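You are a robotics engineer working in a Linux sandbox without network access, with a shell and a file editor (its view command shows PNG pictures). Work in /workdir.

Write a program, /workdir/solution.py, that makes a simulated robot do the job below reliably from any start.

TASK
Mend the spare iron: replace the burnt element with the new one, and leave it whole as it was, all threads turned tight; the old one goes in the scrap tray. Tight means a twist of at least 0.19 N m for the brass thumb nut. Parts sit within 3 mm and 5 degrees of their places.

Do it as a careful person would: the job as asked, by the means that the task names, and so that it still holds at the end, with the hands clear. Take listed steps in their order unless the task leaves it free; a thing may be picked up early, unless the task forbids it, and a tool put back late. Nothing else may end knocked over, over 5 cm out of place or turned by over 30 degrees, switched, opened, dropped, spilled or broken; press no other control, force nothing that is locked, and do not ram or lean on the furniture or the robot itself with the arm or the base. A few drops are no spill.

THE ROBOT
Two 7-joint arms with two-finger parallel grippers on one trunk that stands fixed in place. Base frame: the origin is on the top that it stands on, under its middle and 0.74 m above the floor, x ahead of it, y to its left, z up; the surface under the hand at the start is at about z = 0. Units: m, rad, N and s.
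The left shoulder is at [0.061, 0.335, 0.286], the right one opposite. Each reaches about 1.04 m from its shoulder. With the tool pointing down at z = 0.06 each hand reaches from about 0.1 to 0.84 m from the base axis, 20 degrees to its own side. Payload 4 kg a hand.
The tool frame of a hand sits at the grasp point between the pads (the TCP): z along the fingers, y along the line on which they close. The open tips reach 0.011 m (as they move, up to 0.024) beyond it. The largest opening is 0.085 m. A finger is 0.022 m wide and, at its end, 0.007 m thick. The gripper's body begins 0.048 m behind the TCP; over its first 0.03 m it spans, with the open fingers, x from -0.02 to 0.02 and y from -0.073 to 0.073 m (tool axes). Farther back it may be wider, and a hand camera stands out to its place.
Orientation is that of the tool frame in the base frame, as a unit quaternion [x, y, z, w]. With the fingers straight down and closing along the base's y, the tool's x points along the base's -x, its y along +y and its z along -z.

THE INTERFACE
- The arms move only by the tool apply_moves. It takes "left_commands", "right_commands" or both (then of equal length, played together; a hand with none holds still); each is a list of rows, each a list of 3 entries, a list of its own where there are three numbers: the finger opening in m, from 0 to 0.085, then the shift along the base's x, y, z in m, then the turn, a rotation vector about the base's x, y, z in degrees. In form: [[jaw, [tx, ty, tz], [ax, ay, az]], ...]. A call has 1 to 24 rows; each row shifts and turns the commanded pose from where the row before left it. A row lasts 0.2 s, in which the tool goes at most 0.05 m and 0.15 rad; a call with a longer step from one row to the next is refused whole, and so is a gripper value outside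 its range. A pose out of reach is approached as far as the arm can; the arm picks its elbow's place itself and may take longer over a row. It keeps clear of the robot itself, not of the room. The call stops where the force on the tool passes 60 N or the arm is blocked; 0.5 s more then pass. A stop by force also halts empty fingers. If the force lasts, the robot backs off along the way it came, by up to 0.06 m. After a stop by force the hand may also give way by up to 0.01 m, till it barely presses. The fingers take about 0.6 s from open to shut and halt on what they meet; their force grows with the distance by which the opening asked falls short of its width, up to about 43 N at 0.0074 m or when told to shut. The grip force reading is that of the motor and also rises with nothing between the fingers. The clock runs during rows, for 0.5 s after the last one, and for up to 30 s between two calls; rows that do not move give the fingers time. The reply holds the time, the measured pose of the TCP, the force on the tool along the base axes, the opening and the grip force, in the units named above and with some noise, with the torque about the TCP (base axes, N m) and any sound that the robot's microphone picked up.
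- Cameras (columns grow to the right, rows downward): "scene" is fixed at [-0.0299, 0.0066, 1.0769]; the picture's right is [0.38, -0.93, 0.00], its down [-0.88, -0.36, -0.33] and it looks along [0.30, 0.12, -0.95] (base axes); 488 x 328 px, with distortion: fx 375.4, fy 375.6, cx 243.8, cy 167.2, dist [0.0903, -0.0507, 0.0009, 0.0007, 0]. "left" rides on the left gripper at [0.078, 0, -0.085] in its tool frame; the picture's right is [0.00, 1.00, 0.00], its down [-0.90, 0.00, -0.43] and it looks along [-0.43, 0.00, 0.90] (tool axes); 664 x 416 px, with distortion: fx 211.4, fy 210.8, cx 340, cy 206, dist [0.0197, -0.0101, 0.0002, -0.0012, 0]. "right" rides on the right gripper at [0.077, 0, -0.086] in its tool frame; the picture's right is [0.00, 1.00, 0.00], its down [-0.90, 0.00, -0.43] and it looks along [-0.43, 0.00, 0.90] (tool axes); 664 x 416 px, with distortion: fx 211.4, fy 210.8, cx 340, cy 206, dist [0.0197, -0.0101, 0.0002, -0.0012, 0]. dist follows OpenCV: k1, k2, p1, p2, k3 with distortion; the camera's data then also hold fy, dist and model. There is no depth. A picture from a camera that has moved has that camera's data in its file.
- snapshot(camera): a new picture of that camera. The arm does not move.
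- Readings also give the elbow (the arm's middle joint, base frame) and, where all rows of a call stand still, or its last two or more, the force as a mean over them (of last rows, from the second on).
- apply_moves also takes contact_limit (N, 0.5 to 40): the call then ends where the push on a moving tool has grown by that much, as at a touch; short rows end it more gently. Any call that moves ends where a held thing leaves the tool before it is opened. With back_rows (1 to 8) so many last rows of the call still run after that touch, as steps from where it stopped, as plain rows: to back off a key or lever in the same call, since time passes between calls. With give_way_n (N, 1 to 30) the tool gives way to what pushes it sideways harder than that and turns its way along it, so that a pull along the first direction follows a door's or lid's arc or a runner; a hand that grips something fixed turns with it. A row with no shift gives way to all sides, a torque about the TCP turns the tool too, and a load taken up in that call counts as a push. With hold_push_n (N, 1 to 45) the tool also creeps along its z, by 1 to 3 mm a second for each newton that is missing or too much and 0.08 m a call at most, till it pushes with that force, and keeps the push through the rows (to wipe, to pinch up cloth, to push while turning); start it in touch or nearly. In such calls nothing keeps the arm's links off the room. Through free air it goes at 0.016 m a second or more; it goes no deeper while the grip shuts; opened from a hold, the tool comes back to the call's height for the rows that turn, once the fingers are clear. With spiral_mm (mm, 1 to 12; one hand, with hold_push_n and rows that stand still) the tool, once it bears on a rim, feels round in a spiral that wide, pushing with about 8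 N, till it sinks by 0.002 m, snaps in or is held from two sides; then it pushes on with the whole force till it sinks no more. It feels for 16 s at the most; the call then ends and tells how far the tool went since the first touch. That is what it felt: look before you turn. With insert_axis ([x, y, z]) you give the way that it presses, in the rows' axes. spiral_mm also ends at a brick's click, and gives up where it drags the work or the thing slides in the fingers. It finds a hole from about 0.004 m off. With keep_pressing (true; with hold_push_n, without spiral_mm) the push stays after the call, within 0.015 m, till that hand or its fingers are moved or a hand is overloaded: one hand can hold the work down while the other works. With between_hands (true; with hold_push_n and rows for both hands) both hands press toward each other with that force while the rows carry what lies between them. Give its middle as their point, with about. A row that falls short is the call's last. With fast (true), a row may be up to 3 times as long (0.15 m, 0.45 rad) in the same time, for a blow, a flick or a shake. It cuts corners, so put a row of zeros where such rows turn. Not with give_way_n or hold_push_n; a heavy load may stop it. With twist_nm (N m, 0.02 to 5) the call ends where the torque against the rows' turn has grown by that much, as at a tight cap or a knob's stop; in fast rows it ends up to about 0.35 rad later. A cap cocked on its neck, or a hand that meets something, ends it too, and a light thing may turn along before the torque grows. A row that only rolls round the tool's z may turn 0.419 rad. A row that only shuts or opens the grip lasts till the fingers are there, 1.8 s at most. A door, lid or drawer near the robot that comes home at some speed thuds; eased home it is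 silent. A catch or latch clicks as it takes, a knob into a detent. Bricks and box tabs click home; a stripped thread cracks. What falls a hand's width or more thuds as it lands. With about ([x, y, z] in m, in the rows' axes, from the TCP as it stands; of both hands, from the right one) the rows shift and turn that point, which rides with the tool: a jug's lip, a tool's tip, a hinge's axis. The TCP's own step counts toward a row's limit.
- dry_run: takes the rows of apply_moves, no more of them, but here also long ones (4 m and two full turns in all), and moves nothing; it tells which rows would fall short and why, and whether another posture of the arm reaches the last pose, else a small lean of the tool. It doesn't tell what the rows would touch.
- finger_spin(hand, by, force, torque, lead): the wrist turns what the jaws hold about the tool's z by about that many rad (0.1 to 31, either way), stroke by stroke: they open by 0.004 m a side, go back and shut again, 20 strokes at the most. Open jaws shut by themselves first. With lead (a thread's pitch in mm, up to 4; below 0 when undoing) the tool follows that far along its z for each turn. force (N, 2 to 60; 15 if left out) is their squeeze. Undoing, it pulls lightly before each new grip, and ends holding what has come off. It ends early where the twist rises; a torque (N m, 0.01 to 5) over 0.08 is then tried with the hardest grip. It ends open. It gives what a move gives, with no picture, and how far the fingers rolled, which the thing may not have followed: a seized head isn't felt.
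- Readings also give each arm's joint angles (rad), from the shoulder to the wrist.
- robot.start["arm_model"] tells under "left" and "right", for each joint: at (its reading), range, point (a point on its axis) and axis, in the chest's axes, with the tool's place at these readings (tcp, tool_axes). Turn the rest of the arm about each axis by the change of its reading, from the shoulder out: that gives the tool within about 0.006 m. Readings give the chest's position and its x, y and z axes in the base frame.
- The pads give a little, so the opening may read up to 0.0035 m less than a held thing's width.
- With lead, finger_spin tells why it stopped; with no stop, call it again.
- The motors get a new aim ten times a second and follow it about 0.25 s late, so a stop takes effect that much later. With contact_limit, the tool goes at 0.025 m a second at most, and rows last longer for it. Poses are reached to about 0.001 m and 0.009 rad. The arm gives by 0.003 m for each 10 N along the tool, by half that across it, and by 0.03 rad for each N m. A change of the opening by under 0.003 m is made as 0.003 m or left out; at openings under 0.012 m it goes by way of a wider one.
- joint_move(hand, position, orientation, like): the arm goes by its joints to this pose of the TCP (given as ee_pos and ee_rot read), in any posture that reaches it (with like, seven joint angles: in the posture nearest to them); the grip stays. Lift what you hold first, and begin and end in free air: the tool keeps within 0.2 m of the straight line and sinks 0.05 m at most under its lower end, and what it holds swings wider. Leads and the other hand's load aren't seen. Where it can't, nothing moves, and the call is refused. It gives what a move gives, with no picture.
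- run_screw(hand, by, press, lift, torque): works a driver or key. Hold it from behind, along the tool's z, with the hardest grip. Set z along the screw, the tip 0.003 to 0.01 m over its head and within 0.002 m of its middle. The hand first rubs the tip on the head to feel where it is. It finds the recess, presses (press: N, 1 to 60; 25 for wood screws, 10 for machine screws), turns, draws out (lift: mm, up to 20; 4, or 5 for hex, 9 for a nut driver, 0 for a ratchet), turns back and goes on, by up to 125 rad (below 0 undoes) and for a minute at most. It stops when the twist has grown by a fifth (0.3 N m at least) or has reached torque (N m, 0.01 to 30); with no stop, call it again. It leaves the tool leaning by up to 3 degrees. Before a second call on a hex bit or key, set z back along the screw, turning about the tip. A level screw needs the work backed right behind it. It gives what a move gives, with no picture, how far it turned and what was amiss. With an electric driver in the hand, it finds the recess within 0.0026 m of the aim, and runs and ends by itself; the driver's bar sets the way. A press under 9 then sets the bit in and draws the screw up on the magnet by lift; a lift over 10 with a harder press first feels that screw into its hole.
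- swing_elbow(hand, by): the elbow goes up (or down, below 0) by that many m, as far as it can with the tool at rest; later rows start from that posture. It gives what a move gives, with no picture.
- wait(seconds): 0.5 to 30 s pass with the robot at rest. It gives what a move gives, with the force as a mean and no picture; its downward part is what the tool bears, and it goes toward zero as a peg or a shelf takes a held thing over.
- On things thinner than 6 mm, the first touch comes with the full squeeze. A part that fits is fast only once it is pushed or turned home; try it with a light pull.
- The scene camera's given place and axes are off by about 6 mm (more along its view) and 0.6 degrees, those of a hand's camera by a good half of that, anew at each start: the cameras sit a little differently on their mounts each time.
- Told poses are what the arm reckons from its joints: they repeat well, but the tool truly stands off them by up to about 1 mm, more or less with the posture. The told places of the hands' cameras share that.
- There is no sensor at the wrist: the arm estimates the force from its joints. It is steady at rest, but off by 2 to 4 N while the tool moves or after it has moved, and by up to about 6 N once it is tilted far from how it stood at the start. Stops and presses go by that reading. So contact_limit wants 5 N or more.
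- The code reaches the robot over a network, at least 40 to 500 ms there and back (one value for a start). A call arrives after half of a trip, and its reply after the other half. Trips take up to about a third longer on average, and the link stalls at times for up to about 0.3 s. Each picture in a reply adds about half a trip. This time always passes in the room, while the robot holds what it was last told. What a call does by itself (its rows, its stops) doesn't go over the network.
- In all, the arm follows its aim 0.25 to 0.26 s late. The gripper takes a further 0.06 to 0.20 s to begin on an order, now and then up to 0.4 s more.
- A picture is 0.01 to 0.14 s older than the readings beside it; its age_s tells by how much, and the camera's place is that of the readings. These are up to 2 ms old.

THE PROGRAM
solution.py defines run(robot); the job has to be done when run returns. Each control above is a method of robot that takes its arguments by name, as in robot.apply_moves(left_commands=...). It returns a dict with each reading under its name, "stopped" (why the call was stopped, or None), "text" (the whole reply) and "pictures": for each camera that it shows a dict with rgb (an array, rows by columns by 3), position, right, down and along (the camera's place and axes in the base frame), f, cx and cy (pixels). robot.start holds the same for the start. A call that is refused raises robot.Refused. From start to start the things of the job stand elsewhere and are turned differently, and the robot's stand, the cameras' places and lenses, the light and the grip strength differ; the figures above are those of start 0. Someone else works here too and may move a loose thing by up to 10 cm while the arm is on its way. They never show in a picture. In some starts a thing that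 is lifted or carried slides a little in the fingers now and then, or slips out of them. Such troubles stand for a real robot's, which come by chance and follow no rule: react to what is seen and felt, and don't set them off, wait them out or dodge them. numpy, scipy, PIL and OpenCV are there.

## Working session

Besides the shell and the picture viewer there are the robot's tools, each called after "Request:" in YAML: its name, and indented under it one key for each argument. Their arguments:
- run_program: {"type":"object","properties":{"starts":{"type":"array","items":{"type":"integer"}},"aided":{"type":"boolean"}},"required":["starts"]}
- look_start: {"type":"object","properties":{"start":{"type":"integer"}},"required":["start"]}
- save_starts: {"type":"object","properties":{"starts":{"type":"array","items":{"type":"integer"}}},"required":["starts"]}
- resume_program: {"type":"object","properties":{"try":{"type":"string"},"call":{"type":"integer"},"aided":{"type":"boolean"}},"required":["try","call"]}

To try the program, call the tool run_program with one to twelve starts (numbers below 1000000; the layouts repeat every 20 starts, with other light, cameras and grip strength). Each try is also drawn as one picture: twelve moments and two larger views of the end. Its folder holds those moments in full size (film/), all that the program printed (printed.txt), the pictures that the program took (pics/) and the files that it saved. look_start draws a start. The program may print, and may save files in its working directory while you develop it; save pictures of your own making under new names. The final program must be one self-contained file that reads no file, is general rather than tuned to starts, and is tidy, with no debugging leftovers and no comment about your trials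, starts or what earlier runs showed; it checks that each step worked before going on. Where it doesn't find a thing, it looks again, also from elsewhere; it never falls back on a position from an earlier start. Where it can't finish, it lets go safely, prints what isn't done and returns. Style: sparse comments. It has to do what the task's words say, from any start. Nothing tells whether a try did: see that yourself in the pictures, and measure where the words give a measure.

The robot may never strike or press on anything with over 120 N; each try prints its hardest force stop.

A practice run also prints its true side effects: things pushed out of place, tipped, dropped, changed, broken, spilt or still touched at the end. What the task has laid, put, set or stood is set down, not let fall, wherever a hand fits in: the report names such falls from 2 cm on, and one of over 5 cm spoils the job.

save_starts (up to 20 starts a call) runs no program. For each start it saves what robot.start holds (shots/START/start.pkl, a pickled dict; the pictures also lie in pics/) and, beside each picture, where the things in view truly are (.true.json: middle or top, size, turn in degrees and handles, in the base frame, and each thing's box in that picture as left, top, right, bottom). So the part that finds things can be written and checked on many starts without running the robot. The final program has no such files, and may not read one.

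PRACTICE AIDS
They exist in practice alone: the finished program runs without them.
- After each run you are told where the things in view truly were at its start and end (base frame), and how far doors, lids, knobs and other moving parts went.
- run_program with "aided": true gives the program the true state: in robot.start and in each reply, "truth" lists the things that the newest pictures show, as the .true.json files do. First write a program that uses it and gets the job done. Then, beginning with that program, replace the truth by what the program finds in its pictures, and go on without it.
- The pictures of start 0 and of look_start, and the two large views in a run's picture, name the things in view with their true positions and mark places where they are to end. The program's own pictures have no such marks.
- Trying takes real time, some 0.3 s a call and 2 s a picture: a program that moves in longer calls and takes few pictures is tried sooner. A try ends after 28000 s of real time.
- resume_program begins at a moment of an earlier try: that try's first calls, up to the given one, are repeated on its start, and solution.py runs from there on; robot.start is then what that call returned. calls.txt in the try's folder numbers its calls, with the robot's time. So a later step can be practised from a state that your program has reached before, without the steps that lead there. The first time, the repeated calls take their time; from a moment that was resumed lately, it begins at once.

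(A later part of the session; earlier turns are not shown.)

```bash
cd /workdir && cat src/a_head.py src/b_view.py src/c_parts.py
```

```text
"""Replaces the burnt element of the spare iron and screws the iron together again."""
import copy
import itertools

import cv2
import numpy as np
from scipy.spatial.transform import Rotation, Slerp

MM = 0.001
UP = np.array([0.0, 0.0, 1.0])


class Trouble(Exception):
    """A step did not work."""


def unit(v):
    return v / (np.linalg.norm(v, axis=-1, keepdims=True) + 1e-12)


def wrap(degrees):
    return (degrees + 180) % 360 - 180


def rot(vector):
    return cv2.Rodrigues(np.asarray(vector, float))[0]


def rotvec(R):
    return Rotation.from_matrix(R).as_rotvec()


def rot_z(degrees):
    return rot(UP * np.radians(degrees))


def rot_y(degrees):
    return rot([0, np.radians(degrees), 0])


class Pose:
    def __init__(self, p, R=None, yaw=0.0):
        self.p = np.array(p, float)
        self.R = rot_z(yaw) if R is None else R

    def __matmul__(self, other):
        return Pose(self.at(other.p), self.R @ other.R)

    def at(self, points):
        return np.asarray(points, float) @ self.R.T + self.p

    def inv(self):
        return Pose(-self.R.T @ self.p, self.R.T)

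    def moved(self, shift):
        return Pose(self.p + shift, self.R)

    def at_height(self, z):
        return Pose([self.p[0], self.p[1], z], self.R)

    def turned(self, degrees):
        return Pose(self.p, rot_z(degrees) @ self.R)

    def level(self, z):
        return Pose([self.p[0], self.p[1], z], yaw=self.yaw)

    @property
    def yaw(self):
        return np.degrees(np.arctan2(-self.R[0, 1], self.R[1, 1]))

    @property
    def tilt(self):
        return np.degrees(np.arccos(np.clip(self.R[2, 2], -1, 1)))


# ---------------------------------------------------------------- pictures

class View:
    """A hand camera's picture, with the correction of the camera's mount."""

    def __init__(self, picture, tool, opening, mount):
        self.rgb = picture['rgb']
        self.light = (self.rgb.astype(np.float32) / 255) ** 2.2
        self.focal = np.array([picture['f'], picture['fy']])
        self.middle = np.array([picture['cx'], picture['cy']])
        self.dist = np.array(picture['dist'], float)
        u, _, vt = np.linalg.svd(np.array([picture[k] for k in ('right', 'down', 'along')], float).T)
        self.told = Pose(picture['position'], u @ vt)
        self.tool, self.opening = tool, opening
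        self.set_mount(mount)

    def set_mount(self, mount):
        self.camera = self.told @ Pose(mount[:3], rot(mount[3:]))
        self.mask = np.pad(np.full(np.subtract(self.rgb.shape[:2], 6), 255, np.uint8), 3)
        self.mask = self.without(self.tool.at(body) for body in gripper_bodies(self.opening)).mask

    def without(self, bodies):
        """The same view with these convex bodies masked out."""
        view = copy.copy(self)
        view.mask = self.mask.copy()
        for body in bodies:
            body = body[(body - self.camera.p) @ self.camera.R[:, 2] > 0.005]
            if len(body) > 2:
                corners = self.project(body, clip=False).clip(-5000, 5000)
                cv2.fillConvexPoly(view.mask, cv2.convexHull(corners.round().astype(np.int32)), 0)
        return view

    def project(self, points, clip=True):
        d = (points - self.camera.p) @ self.camera.R
        depth = np.maximum(d[..., 2], 1e-3)
        x, y = d[..., 0] / depth, d[..., 1] / depth
        k1, k2, p1, p2, k3 = self.dist
        r2 = np.minimum(x * x + y * y, 4.5)
        k = 1 + r2 * (k1 + r2 * (k2 + r2 * k3))
        uv = np.stack([x * k + 2 * p1 * x * y + p2 * (r2 + 2 * x * x),
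                       y * k + 2 * p2 * x * y + p1 * (r2 + 2 * y * y)], -1) * self.focal + self.middle
        return np.where((r2 >= 4.5)[..., None], -1e3, uv) if clip else uv

    def sample(self, image, uv, how=cv2.INTER_LINEAR):
        uv = np.asarray(uv, np.float32)
        if uv.ndim == 2:
            return cv2.remap(image, uv[None], None, how)[0]
        return cv2.remap(image, uv, None, how)

    def shows(self, uv):
        return self.sample(self.mask, uv, cv2.INTER_NEAREST) > 0

    def from_above(self, z, middle, reach, step):
        """The plane at height z as a map: columns run along x, rows along y."""
        ticks = np.arange(-reach, reach + step / 2, step)
        x, y = np.meshgrid(middle[0] + ticks, middle[1] + ticks)
        points = np.stack([x, y, np.full_like(x, z)], -1)
        uv = self.project(points)
        return self.sample(self.rgb, uv, cv2.INTER_CUBIC).astype(np.float32), self.shows(uv), points


def gripper_bodies(opening):
    """Boxes in the tool frame that enclose the gripper."""
    def slab(*sections):
        return np.array([[x, y, z] for half, near, far, z in sections for x in (-half, half) for y in (near, far)])

    gap, tip = opening / 2, tip_length(opening)
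    bodies = [slab((0.008, -0.04, 0.04, -0.048), (0.033, -0.04, 0.04, -0.068))]
    for side in (1, -1):
        for sections in (((0.011, gap, gap + 0.008, tip), (0.011, gap, gap + 0.009, tip - 0.038)),
                         ((0.008, gap + 0.006, gap + 0.013, tip - 0.018), (0.013, gap + 0.005, gap + 0.026, tip - 0.05)),
                         ((0.018, gap + 0.003, gap + 0.024, tip - 0.047), (0.018, 0.008, 0.06, -0.085))):
            bodies.append(slab(*sections) * [1, side, 1])
    return bodies


def tip_length(opening):
    return 0.0245 - 0.0135 * (opening / 0.085) ** 2.5


class Shape:
    """Points along a thing's edges and dark lines. With green, only edges that are green inside count."""

    FIELDS = 'points', 'tangents', 'sign', 'line', 'facing', 'radius'

    def __init__(self, *strokes, green=False):
        self.green = green
        for name, columns in zip(self.FIELDS, zip(*strokes)):
            setattr(self, name, np.concatenate(columns))

    def seen_from(self, view, pose, index=slice(None)):
        points, tangents = pose.at(self.points[index]), self.tangents[index] @ pose.R.T
        return points + self.radius[index, None] * unit(np.cross(tangents, view.camera.p - points)), tangents


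def stroke(corners, z, step=3, closed=True, sign=0, line=False, side=0, up=0, trim=0.0, radius=0.0):
    """Edge points along a polygon in mm.

    sign is 1 where an anticlockwise polygon is dark inside. side 1 keeps the edges that face away from
    the camera, -1 those that face it; up 1 keeps them when seen from above, -1 from below.
    With a radius, the polygon is the axis of a rod.
    """
    corners = np.array([(*c, z)[:3] for c in corners], float)
    points, tangents = [], []
    for a, b in zip(corners, np.roll(corners, -1, 0) if closed else corners[1:]):
        length = np.linalg.norm(b - a)
        count = max(1, round(length * (1 - 2 * trim) / step))
        share = trim + (1 - 2 * trim) * (np.arange(count) + 0.5) / count
        points.append(a + (b - a) * share[:, None])
        tangents.append(np.tile((b - a) / length, (count, 1)))
    points, tangents = np.vstack(points) * MM, np.vstack(tangents)
    each = np.ones(len(points))
    return points, tangents, each * sign, each * line > 0, np.cross(UP, tangents) * side + UP * up, each * radius * MM


def circle(x, y, radius, count=16):
    a = np.arange(count) * 2 * np.pi / count
    return np.stack([np.cos(a), np.sin(a)], 1) * radius / np.cos(np.pi / count) + [x, y]


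def box(x0, x1, y0, y1):
    return [(x0, y0), (x1, y0), (x1, y1), (x0, y1)]


def trace(view, shape, pose, reach):
    """Searches across each point of the shape for its edge or line in the picture."""
    points, tangents = shape.seen_from(view, pose)
    uv = view.project(points)
    along = unit(view.project(points + 1e-4 * tangents) - uv)
    across = along[:, ::-1] * [-1, 1]
    seen = view.shows(uv) & view.shows(uv + 2 * across) & view.shows(uv - 2 * across)
    seen &= np.sum((view.camera.p - points) * (shape.facing @ pose.R.T), 1) >= 0
    index = np.flatnonzero(seen)
    if not len(index):
        return index, np.zeros((0, 2)), np.zeros((0, 2)), np.zeros(0)
    uv, along, across = uv[index], along[index], across[index]
    offsets = np.arange(-reach - 2, reach + 2.25, 0.5)
    spots = uv[:, None] + across[:, None] * offsets[:, None]
    profile = sum(view.sample(view.light, spots + k * along[:, None], cv2.INTER_CUBIC) for k in (-1, 0, 1)) / 3
    profile /= (profile.mean((1, 2), keepdims=True).clip(0) + 0.004) ** 0.55
    slope = profile[:, 4:-2] - profile[:, 2:-4]
    sign = shape.sign[index, None]
    response = np.linalg.norm(slope, axis=2) * (slope[..., 0] * sign >= 0)
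    if shape.green:
        green = np.log((profile[..., 1].clip(0) + 0.01) / (profile[..., 0].clip(0) + 0.01))
        response *= green[:, :-6] - green[:, 6:] > 0.35
    grey = profile.mean(2)
    valley = np.minimum(grey[:, 6:], grey[:, :-6]) + (grey[:, 6:] + grey[:, :-6]) / 2 - 2 * grey[:, 3:-3]
    response = np.where(shape.line[index, None], valley, response) * view.shows(spots[:, 3:-3])
    before, here, after = response[:, :-2], response[:, 1:-1], response[:, 2:]
    offsets = offsets[4:-4]
    best = np.argmax(here * ((here >= before) & (here > after)) / (1 + (offsets / reach * 1.5) ** 2), 1)
    a, b, c = (r[np.arange(len(best)), best] for r in (before, here, after))
    peak = (b >= a) & (b > c)
    shift = offsets[best] + 0.25 * (a - c) / np.minimum(a - 2 * b + c, -1e-9) * peak
    return index, uv + across * shift[:, None], across, np.clip((b - 0.015) / 0.06, 0, 1) * peak


def misses(view, shape, pose, traced):
    index, found, across, _ = traced
    return np.sum((view.project(shape.seen_from(view, pose, index)[0]) - found) * across, 1)


def solve(residuals, size, prior, scale):
    """Gauss-Newton with Cauchy weights; residuals(x) gives misses and their weights."""
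    x = np.zeros(size)
    miss, weight = residuals(x)
    jacobian = np.stack([(residuals(x + 1e-6 * e)[0] - miss) / 1e-6 for e in np.eye(size)], 1)
    offset, spread = prior
    for _ in range(8):
        w = weight / (1 + ((miss + jacobian @ x) / scale) ** 2) / (1 + scale ** 2)
        x = -np.linalg.solve(jacobian.T @ (jacobian * w[:, None]) + np.diag(spread ** -2.0),
                             jacobian.T @ (w * miss) + offset / spread ** 2)
    return x


def fit(views, shape, pose, spread, reaches=(6, 4, 3, 2, 2)):
    """Moves the shape onto its edges. spread: freedom along and about its axes in mm and degrees.

    Returns the pose, the share of its visible edges that were met, and the share that is visible.
    """
    spread = np.array(spread, float) * ([MM] * 3 + [np.pi / 180] * 3)
    middle = shape.points.mean(0)
    start, total = pose, np.zeros(6)

    def placed(x):
        turn = rot(x[3:])
        return start @ Pose(middle + x[:3] - turn @ middle, turn)

    for reach in reaches:
        traces = [trace(view, shape, pose, reach) for view in views]
        weight = np.concatenate([t[3] for t in traces])
        if weight.sum() < 6:
            return pose, 0.0, 0.0

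        def residuals(x):
            trial = placed(total + x)
            return np.concatenate([misses(v, shape, trial, t) for v, t in zip(views, traces)]), weight

        total = total + solve(residuals, 6, (total, spread), reach / 5)
        pose = placed(total)
    miss, _ = residuals(np.zeros(6))
    met = np.mean((abs(miss) < 0.7) * np.minimum(1, 2 * weight))
    return pose, met, len(weight) / len(shape.points) / len(views)


# ---------------------------------------------------------------- the parts
# Their sizes are in mm from the heel hole, x toward the nose, z up from the underside.

SPAN = 181
HOLES = np.array([[0, 0, 0], [SPAN * MM, 0, 0]])
TRAY_FLOOR, MAT_TOP, SOLE_TOP, SHANK_TOP, THREAD_TOP, STUD_TOP = 0.004, 0.009, 0.0202, 0.053, 0.063, 0.067


def half_width(x, heel, tip, half):
    widest = heel + 0.3 * (tip - heel)
    back = np.clip(widest - x, 0, None) / (widest - heel)
    front = np.clip(x - widest, 0, None) / (tip - widest)
    return half * (1 - 0.1 * back ** 2 - front ** 2.2)


def outline(heel, tip, half, cut=0):
    x = np.linspace(heel, tip - cut, 41)
    y = half_width(x, heel, tip, half)
    return list(zip(x, -y))[:-1] + list(zip(x, y))[::-1]


def sheet(z, radius):
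    return [stroke(outline(-12, 210, 47.5), z, step=4, side=1)] + [
        stroke(circle(x, 0, radius, 12), z, side=1) for x in (0, SPAN)]


def wires():
    k = np.arange(20)
    x = -5.07 + 4.01 * k
    y = np.where(k % 2, 7.7, half_width(x, -12, 210, 47.5) - 4.3)
    return [stroke(list(zip(x[run], side * y[run])), 3, step=5, closed=False, line=True, trim=0.25)
            for side in (1, -1) for run in (slice(7), slice(15, None))]


def pins():
    return [stroke(circle(37.6, y, 2.1, 12), 23.5, sign=1) for y in (-6, 6)]


def raised(corners, low, high, closed=True):
    return [stroke(corners, z, step=2, closed=closed, sign=1, side=side, trim=0.1) for z, side in ((low, -1), (high, 1))]


def rod(a, b, radius, sign=0):
    return [stroke(ends, 0, step=2, closed=False, sign=sign, radius=radius) for ends in ((a, b), (b, a))]


def cover_edges():
    top, bevel = outline(-12.4, 212, 47.5), outline(-16, 215, 51.1)
    return [stroke(top[12:-12], 36, step=4, closed=False, side=1), stroke([top[-1], top[0]], 36, closed=False),
            stroke(bevel[-14:] + bevel[:14], 31.5, step=4, closed=False, side=1),
            *raised(box(18.9, 47, 21.9, 42), 36, 38.6),
            *raised([(48, 16), (37, 16), (37, -16), (48, -16)], 36, 39, closed=False),
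            stroke(circle(43, -33, 4.1, 12), 36), stroke(circle(0, 0, 3.7, 12), 36),
            *(stroke(circle(x, 32, 1.8, 6), 39.5, sign=-1) for x in (26, 40))]


def handle_edges():
    """The handle's outline as the hand that holds it sees it."""
    bend = np.array([122.5, 0, 80])
    ways = [0.01 * np.array([np.cos(a), np.sin(a), 0]) for a in np.radians(np.arange(15, 166, 15))]
    return rod((68, 0, 85), (82, 0, 85), 12.1, 1) + [
        stroke([bend - way, bend + way], 0, closed=False, sign=1, radius=12.1) for way in ways]


def prism(corners, low, high):
    return np.array([(x, y, z) for z in (low, high) for x, y in corners]) * MM


class Part:
    """What a thing looks like and how it is held.

    Its patches, at the height face, pass the test named by colour, and a rim round them does not.
    The fingers take its last body, their tips ending at grip. On the iron its underside rests at seat,
    and the studs enter its holes at entry.
    """

    def __init__(self, name, shape, footprint, top, colour, face, patches=None, rim=10, held=None, bodies=(),
                 grip=(0, 0, 0), seat=0.0, entry=0):
        self.name, self.shape, self.held = name, shape, held or shape
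        self.bodies = [prism(footprint, 0, top), *bodies]
        self.footprint = self.bodies[0][:len(footprint)]
        self.middle = (self.footprint.max(0) + self.footprint.min(0)) / 2
        self.border = stroke(footprint, 0, step=6)[0][::2]
        self.spots = np.vstack([self.border, (self.border[::2] + self.middle) / 2, self.footprint[len(footprint) // 2]])
        self.radius = np.linalg.norm(self.footprint - self.middle, axis=1).max()
        self.colour, self.face, self.rim = colour, face * MM, rim * MM
        self.patches = [np.array([(x, y, 0) for x, y in patch]) * MM for patch in patches or [footprint]]
        self.grip, self.seat, self.entry = np.array(grip) * MM, seat, entry * MM

    def at(self, pose, swell=0.0):
        return [pose.at(body + swell * unit(body - body.mean(0))) for body in self.bodies]

    def girth(self, grip):
        """How wide the fingers find it in this grip."""
        return np.ptp(self.bodies[-1] @ grip.R[:, 1])


def frame(x, y, width, low, high):
    """Four bars along the inside of a rectangle."""
    bars = (-x, x, y - width, y), (x - width, x, -y, y)
    return [prism(side * np.array(box(*bar)), low, high) for bar in bars for side in (1, -1)]


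def element(name):
    return Part(name, Shape(*sheet(3, 3.75), *wires(), *pins()), outline(-12, 210, 47.5), 3, 'not bare', 3,
                rim=20, bodies=[prism(box(28, 46, -12, 12), 3, 25)], grip=(37, 0, 5), seat=SOLE_TOP)


def nut(name):
    """A knurled head on a narrow collar."""
    rim, hole = circle(0, 0, 12.15, 32), circle(0, 0, 3.3, 20)
    shape = Shape(stroke(rim, 14, up=1), stroke(hole, 14, sign=1, up=1), *rod((0, 0, 4), (0, 0, 14), 12.15),
                  stroke(rim, 4, up=-1), stroke(hole, 0, sign=-1, up=-1), stroke(circle(0, 0, 7), 0, side=-1, up=-1.3),
                  *(stroke(circle(0, 0, 12.15, 20), z, side=-1) for z in (4, 14)))
    return Part(name, shape, circle(0, 0, 12.15), 14, 'brass', 12, grip=(0, 0, 4), seat=0.057)


MAT = Part('mat', Shape(stroke(box(-150, 150, -75, 75), 8.2, step=5, sign=1, side=1), green=True),
           box(-150, 150, -75, 75), 9, 'green', 8.2, rim=15,
           patches=[box(-150, -126, -75, 75), box(126, 150, -75, 75), box(-150, 150, -75, -58), box(-150, 150, 58, 75)])
TRAY = Part('scrap tray', Shape(stroke(box(-135, 135, -72.5, 72.5), 28, step=5, side=1, trim=0.08)),
            box(-135, 135, -72.5, 72.5), 4, 'red', 24, rim=15, bodies=frame(135, 72.5, 5, 0, 28))
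SOLE = Shape(stroke(outline(-21.1, 226.8, 56.9, 6)[1:-1], 0, step=4, closed=False, side=1),
             stroke([(-21.1, 45), (-21.1, -45)], 0, step=4, closed=False, side=1))
SOLE_BODIES = [prism(outline(-21.1, 226.8, 56.9), -11, 0), *(prism(circle(x, 0, 4), 0, 47) for x in (0, SPAN))]
MAT_RIM = frame(152, 77, 4, 5, 9)
WINDOW = box(25.3, 48.3, -14, 14)
COVER_BAR = prism(box(40, 140, -13, 13), 65, 98)
BLOCK = Shape(stroke([(30, -12), (46.3, -12), (46.3, 12), (30, 12)], 22, step=2, closed=False, trim=0.1), *pins())
BURNT, NEW = element('burnt element'), element('new element')
PLATE = Part('pressure plate', Shape(*sheet(8, 4.1), stroke(WINDOW, 8, step=2, side=-1), stroke(WINDOW, 0, step=4, side=1)),
             outline(-12, 210, 47.5), 8, 'not bare', 8, rim=20, bodies=[prism(box(62, 114, -6, 6), 8, 26)],
             grip=(88, 0, 12), seat=SOLE_TOP + 0.003)
COVER = Part('cover', Shape(*cover_edges(), stroke(circle(SPAN, 0, 3.7, 12), 36)), outline(-20, 223, 55.5), 36,
             'not bare', 25, rim=20,
             held=Shape(*cover_edges(), *handle_edges()), bodies=[prism(box(37, 143, -12, 12), 36, 100)],
             grip=(90.3, 0, 69), seat=0.022, entry=25)
NUTS = nut('heel nut'), nut('nose nut')
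NUT_WIDTH, NUT_HEAD = 0.024, np.array([0, 0, 0.009])
```

```bash
cd /workdir && cat src/d_find.py
```

```text
# ---------------------------------------------------------------- finding things

FLAT = (4, 4, 0.01, 0.01, 0.01, 3)
LEVEL = (4, 4, 1, 0.15, 0.15, 3)
UPRIGHT = (3, 3, 2, 0.01, 0.01, 0.01)
LOOSE = (6, 6, 6, 6, 6, 6)
FALLEN = (4, 4, 4, 7, 3, 2)
TUMBLED = (2, 2, 2, 12, 12, 0.01)
CHANCE = np.random.default_rng(0)


def disc(radius):
    return cv2.getStructuringElement(cv2.MORPH_ELLIPSE, (2 * round(radius) + 1,) * 2)


def colour_tests(view, image):
    """How well each spot of a map passes each test, from 0 to 1; colours are taken against the table's."""
    def channels(rgb):
        r, g, b = np.moveaxis(np.log(rgb.clip(0) + np.float32(12)), -1, 0)
        return r - g, g - b, g

    def above(value, limit, blur):
        return np.clip((value - limit) / blur / 2 + 0.5, 0, 1)

    red, yellow, bright = channels(view.rgb[view.mask > 0][::7])
    wooden = (red > 0) & (red < 0.35) & (yellow > 0.08) & (yellow < 0.55) & (bright > np.percentile(bright, 35))
    table = [np.median(c[wooden]) for c in (red, yellow, bright)] if wooden.sum() > 50 else (0.15, 0.25, 5.2)
    red, yellow, bright = (c - t for c, t in zip(channels(cv2.GaussianBlur(image, (0, 0), 0.7)), table))
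    bare = above(red + yellow, -0.1, 0.08) * above(-red, -0.16, 0.04) * above(-yellow, -0.27, 0.05) * above(bright, -0.9, 0.1)
    green = above(-red, 0.23, 0.06)
    return {'green': green, 'red': above(red, 0.4, 0.1),
            'brass': above(yellow, 0.25, 0.1) * above(-red, -0.35, 0.1), 'scorched': above(red, 0.01, 0.1),
            'bare': bare, 'not bare': (1 - bare) * (1 - green)}


def colour_map(views, test, z, middle, reach, step):
    """The test's outcome over the plane at height z, from -1 to 1, and the map's points. Near views count most."""
    total, count = 0, 1e-6
    for view in views:
        image, shown, points = view.from_above(z, middle, reach, step)
        distance = np.linalg.norm(points - view.camera.p, axis=2)
        weight = shown * (distance < 0.75) / distance ** 3
        total, count = total + weight * (2 * colour_tests(view, image)[test] - 1), count + weight
    return (total / count).astype(np.float32), points


def stencil(part, yaw, step):
    """Weights for a map: positive over the part's patches, negative round them."""
    half = int((part.radius + part.rim) / step) + 2
    inside = np.zeros((2 * half + 1,) * 2, np.uint8)
    for patch in part.patches:
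        corners = ((patch - part.middle) @ rot_z(yaw).T)[:, :2] / step + half
        cv2.fillPoly(inside, [(corners * 16).round().astype(np.int32)], 1, shift=4)
    rim = (cv2.distanceTransform(1 - inside, cv2.DIST_L2, 3) < part.rim / step) & (inside == 0)
    return (inside / inside.sum() - rim / rim.sum()).astype(np.float32) / 2


def candidates(views, part, z, middle, reach, yaws):
    """Poses within reach of middle where the colours suit the part, the likeliest first."""
    step = 0.003 if part.radius > 0.05 else 0.0015
    evidence, points = colour_map(views, part.colour, z + part.face, middle, reach + part.radius + part.rim, step)
    within = np.linalg.norm(points[..., :2] - middle[:2], axis=2) <= reach
    peaks = []
    for yaw in yaws:
        score = cv2.filter2D(evidence, -1, stencil(part, yaw, step), borderType=cv2.BORDER_CONSTANT) * within
        tops = np.argwhere((score > 0.15) & (score == cv2.dilate(score, np.ones((11, 11), np.uint8))))
        peaks += [(score[r, c], points[r, c], yaw) for r, c in tops]
    kept = []
    for score, point, yaw in sorted(peaks, key=lambda peak: -peak[0]):
        if all(np.linalg.norm(point - p) > 0.02 or abs(wrap(yaw - a)) > 25 for _, p, a in kept):
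            kept.append((score, point, yaw))
            if len(kept) == 6:
                break
    return [(Pose([*point[:2], z], yaw=yaw) @ Pose(-part.middle), score) for score, point, yaw in kept]


def settle(views, shape, pose, spread, nudge=0.004):
    """Fits from the pose, then from poses round the best fit while that helps. Returns what fit does."""
    middle = shape.points.mean(0)
    best = fit(views, shape, pose, spread)
    for _ in range(4):
        before = best[1]
        for x, y, yaw in ((2, 0, 0), (-2, 0, 0), (0, 1, 0), (0, -1, 0), (0, 0, 3), (0, 0, -3), (1, 0, 0), (-1, 0, 0)):
            if best[1] > 0.8:
                return best
            if abs(yaw) > 10 * spread[5]:
                continue
            start = pose @ Pose(middle + nudge * np.array([x, y, 0]), yaw=yaw) @ Pose(-middle)
            other = fit(views, shape, start, spread)
            if other[1] > best[1] + 0.03:
                best = other
        if best[1] == before:
            break
        pose = best[0] if max(spread[3:5]) < 1 else Pose(best[0].p, pose.R)
    return best


def sure(result):
    return result[1] > 0.58 and result[2] > 0.15


def edge_distances(view):
    """For each of eight directions, how many pixels each spot is from an edge that runs that way."""
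    image = cv2.GaussianBlur(view.rgb, (0, 0), 0.9)
    dx, dy = (cv2.Sobel(image, cv2.CV_32F, *order) for order in ((1, 0), (0, 1)))
    across = np.arctan2((2 * dx * dy).sum(2), (dx * dx - dy * dy).sum(2)) / 2
    edges = cv2.Canny(image, 14, 28, L2gradient=True) > 0
    return np.array([cv2.distanceTransform(np.uint8(~edges | (abs(np.cos(across - way)) > 0.3)), cv2.DIST_L2, 3)
                     for way in np.arange(8) * np.pi / 8])


def likeness(view, distances, shape, places, turns, tolerance):
    """How well the shape meets the picture's edges in each of many poses."""
    every = len(shape.points) // 110 + 1
    points, tangents, facing = (field[::every] @ turns.inv().as_matrix()
                                for field in (shape.points, shape.tangents, shape.facing))
    sight = view.camera.p - places[:, None] - points
    points += places[:, None] + shape.radius[::every, None] * unit(np.cross(tangents, sight))
    uv = view.project(points)
    du, dv = np.moveaxis(view.project(points + 1e-3 * tangents) - uv, -1, 0)
    u, v = np.moveaxis(uv.round().astype(int).clip(0, np.subtract(view.mask.shape[::-1], 1)), -1, 0)
    off = distances[np.round(np.arctan2(dv, du) * 8 / np.pi).astype(int) % 8, v, u]
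    seen = (view.mask[v, u] > 0) & ((sight * facing).sum(2) >= 0)
    return (seen * (np.exp(-(off / tolerance) ** 2) - 0.3)).sum(1)


def rummage(views, shape, places, turns, spread):
    """Breeds many guessed poses into a few that meet the pictures' edges, and fits these. Returns the fits."""
    def scores(tolerance):
        parts = [slice(k, k + 2000) for k in range(0, len(places), 2000)]
        return sum(np.concatenate([likeness(view, edges, shape, places[k], turns[k], tolerance) for k in parts])
                   for view, edges in zip(views, distances))

    distances, middle = [edge_distances(view) for view in views], shape.points.mean(0)
    best = np.argsort(-scores(4))
    for parents, scale in ((250, 1), (125, 0.7), (60, 0.5), (30, 0.3), (15, 0.2)):
        brood = 3000 // parents
        noise = CHANCE.normal(size=(parents, brood, 6)) * spread * scale
        noise[:, 0] = 0
        index, noise = np.repeat(best[:parents], brood), noise.reshape(-1, 6)
        middles = places[index] + turns[index].apply(middle + noise[:, :3] * MM)
        turns = turns[index] * Rotation.from_rotvec(noise[:, 3:], degrees=True)
        places = middles - turns.apply(middle)
        score = scores(1 + 2 * scale).reshape(parents, brood)
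        best = (score.argmax(1) + brood * np.arange(parents))[np.argsort(-score.max(1))]
    return [fit(views, shape, Pose(places[k], turns[k].as_matrix()), spread, (3, 2, 2)) for k in best]


def calibrate(views, mat):
    """Works out how a hand's camera sits on its mount from several views of the mat."""
    spread = np.array([0.005] * 3 + [0.008] * 3 + [0.01, 0.01, 0.0004, 0.001, 0.001, 0.05, 0.2])
    x = np.zeros(13)

    def placed(x):
        for view in views:
            view.set_mount(x[:6])
        return Pose(mat.p + x[6:9], rot(x[9:12]) @ mat.R)

    for reach in (20, 14, 10, 6, 4, 3, 2, 2):
        pose = placed(x)
        traces = [trace(view, MAT.shape, pose, reach) for view in views]
        weight = np.concatenate([t[3] for t in traces])

        def residuals(change):
            trial = placed(x + change)
            miss = [misses(view, MAT.shape, trial, t) for view, t in zip(views, traces)]
            return np.concatenate(miss) + x[12] + change[12], 4 * weight

        x = x + solve(residuals, 13, (x, spread), reach / 4)
    met = np.sum((abs(residuals(np.zeros(13))[0]) < 0.5) & (weight > 0.3))
    return x[:6], placed(x).level(0), met
```

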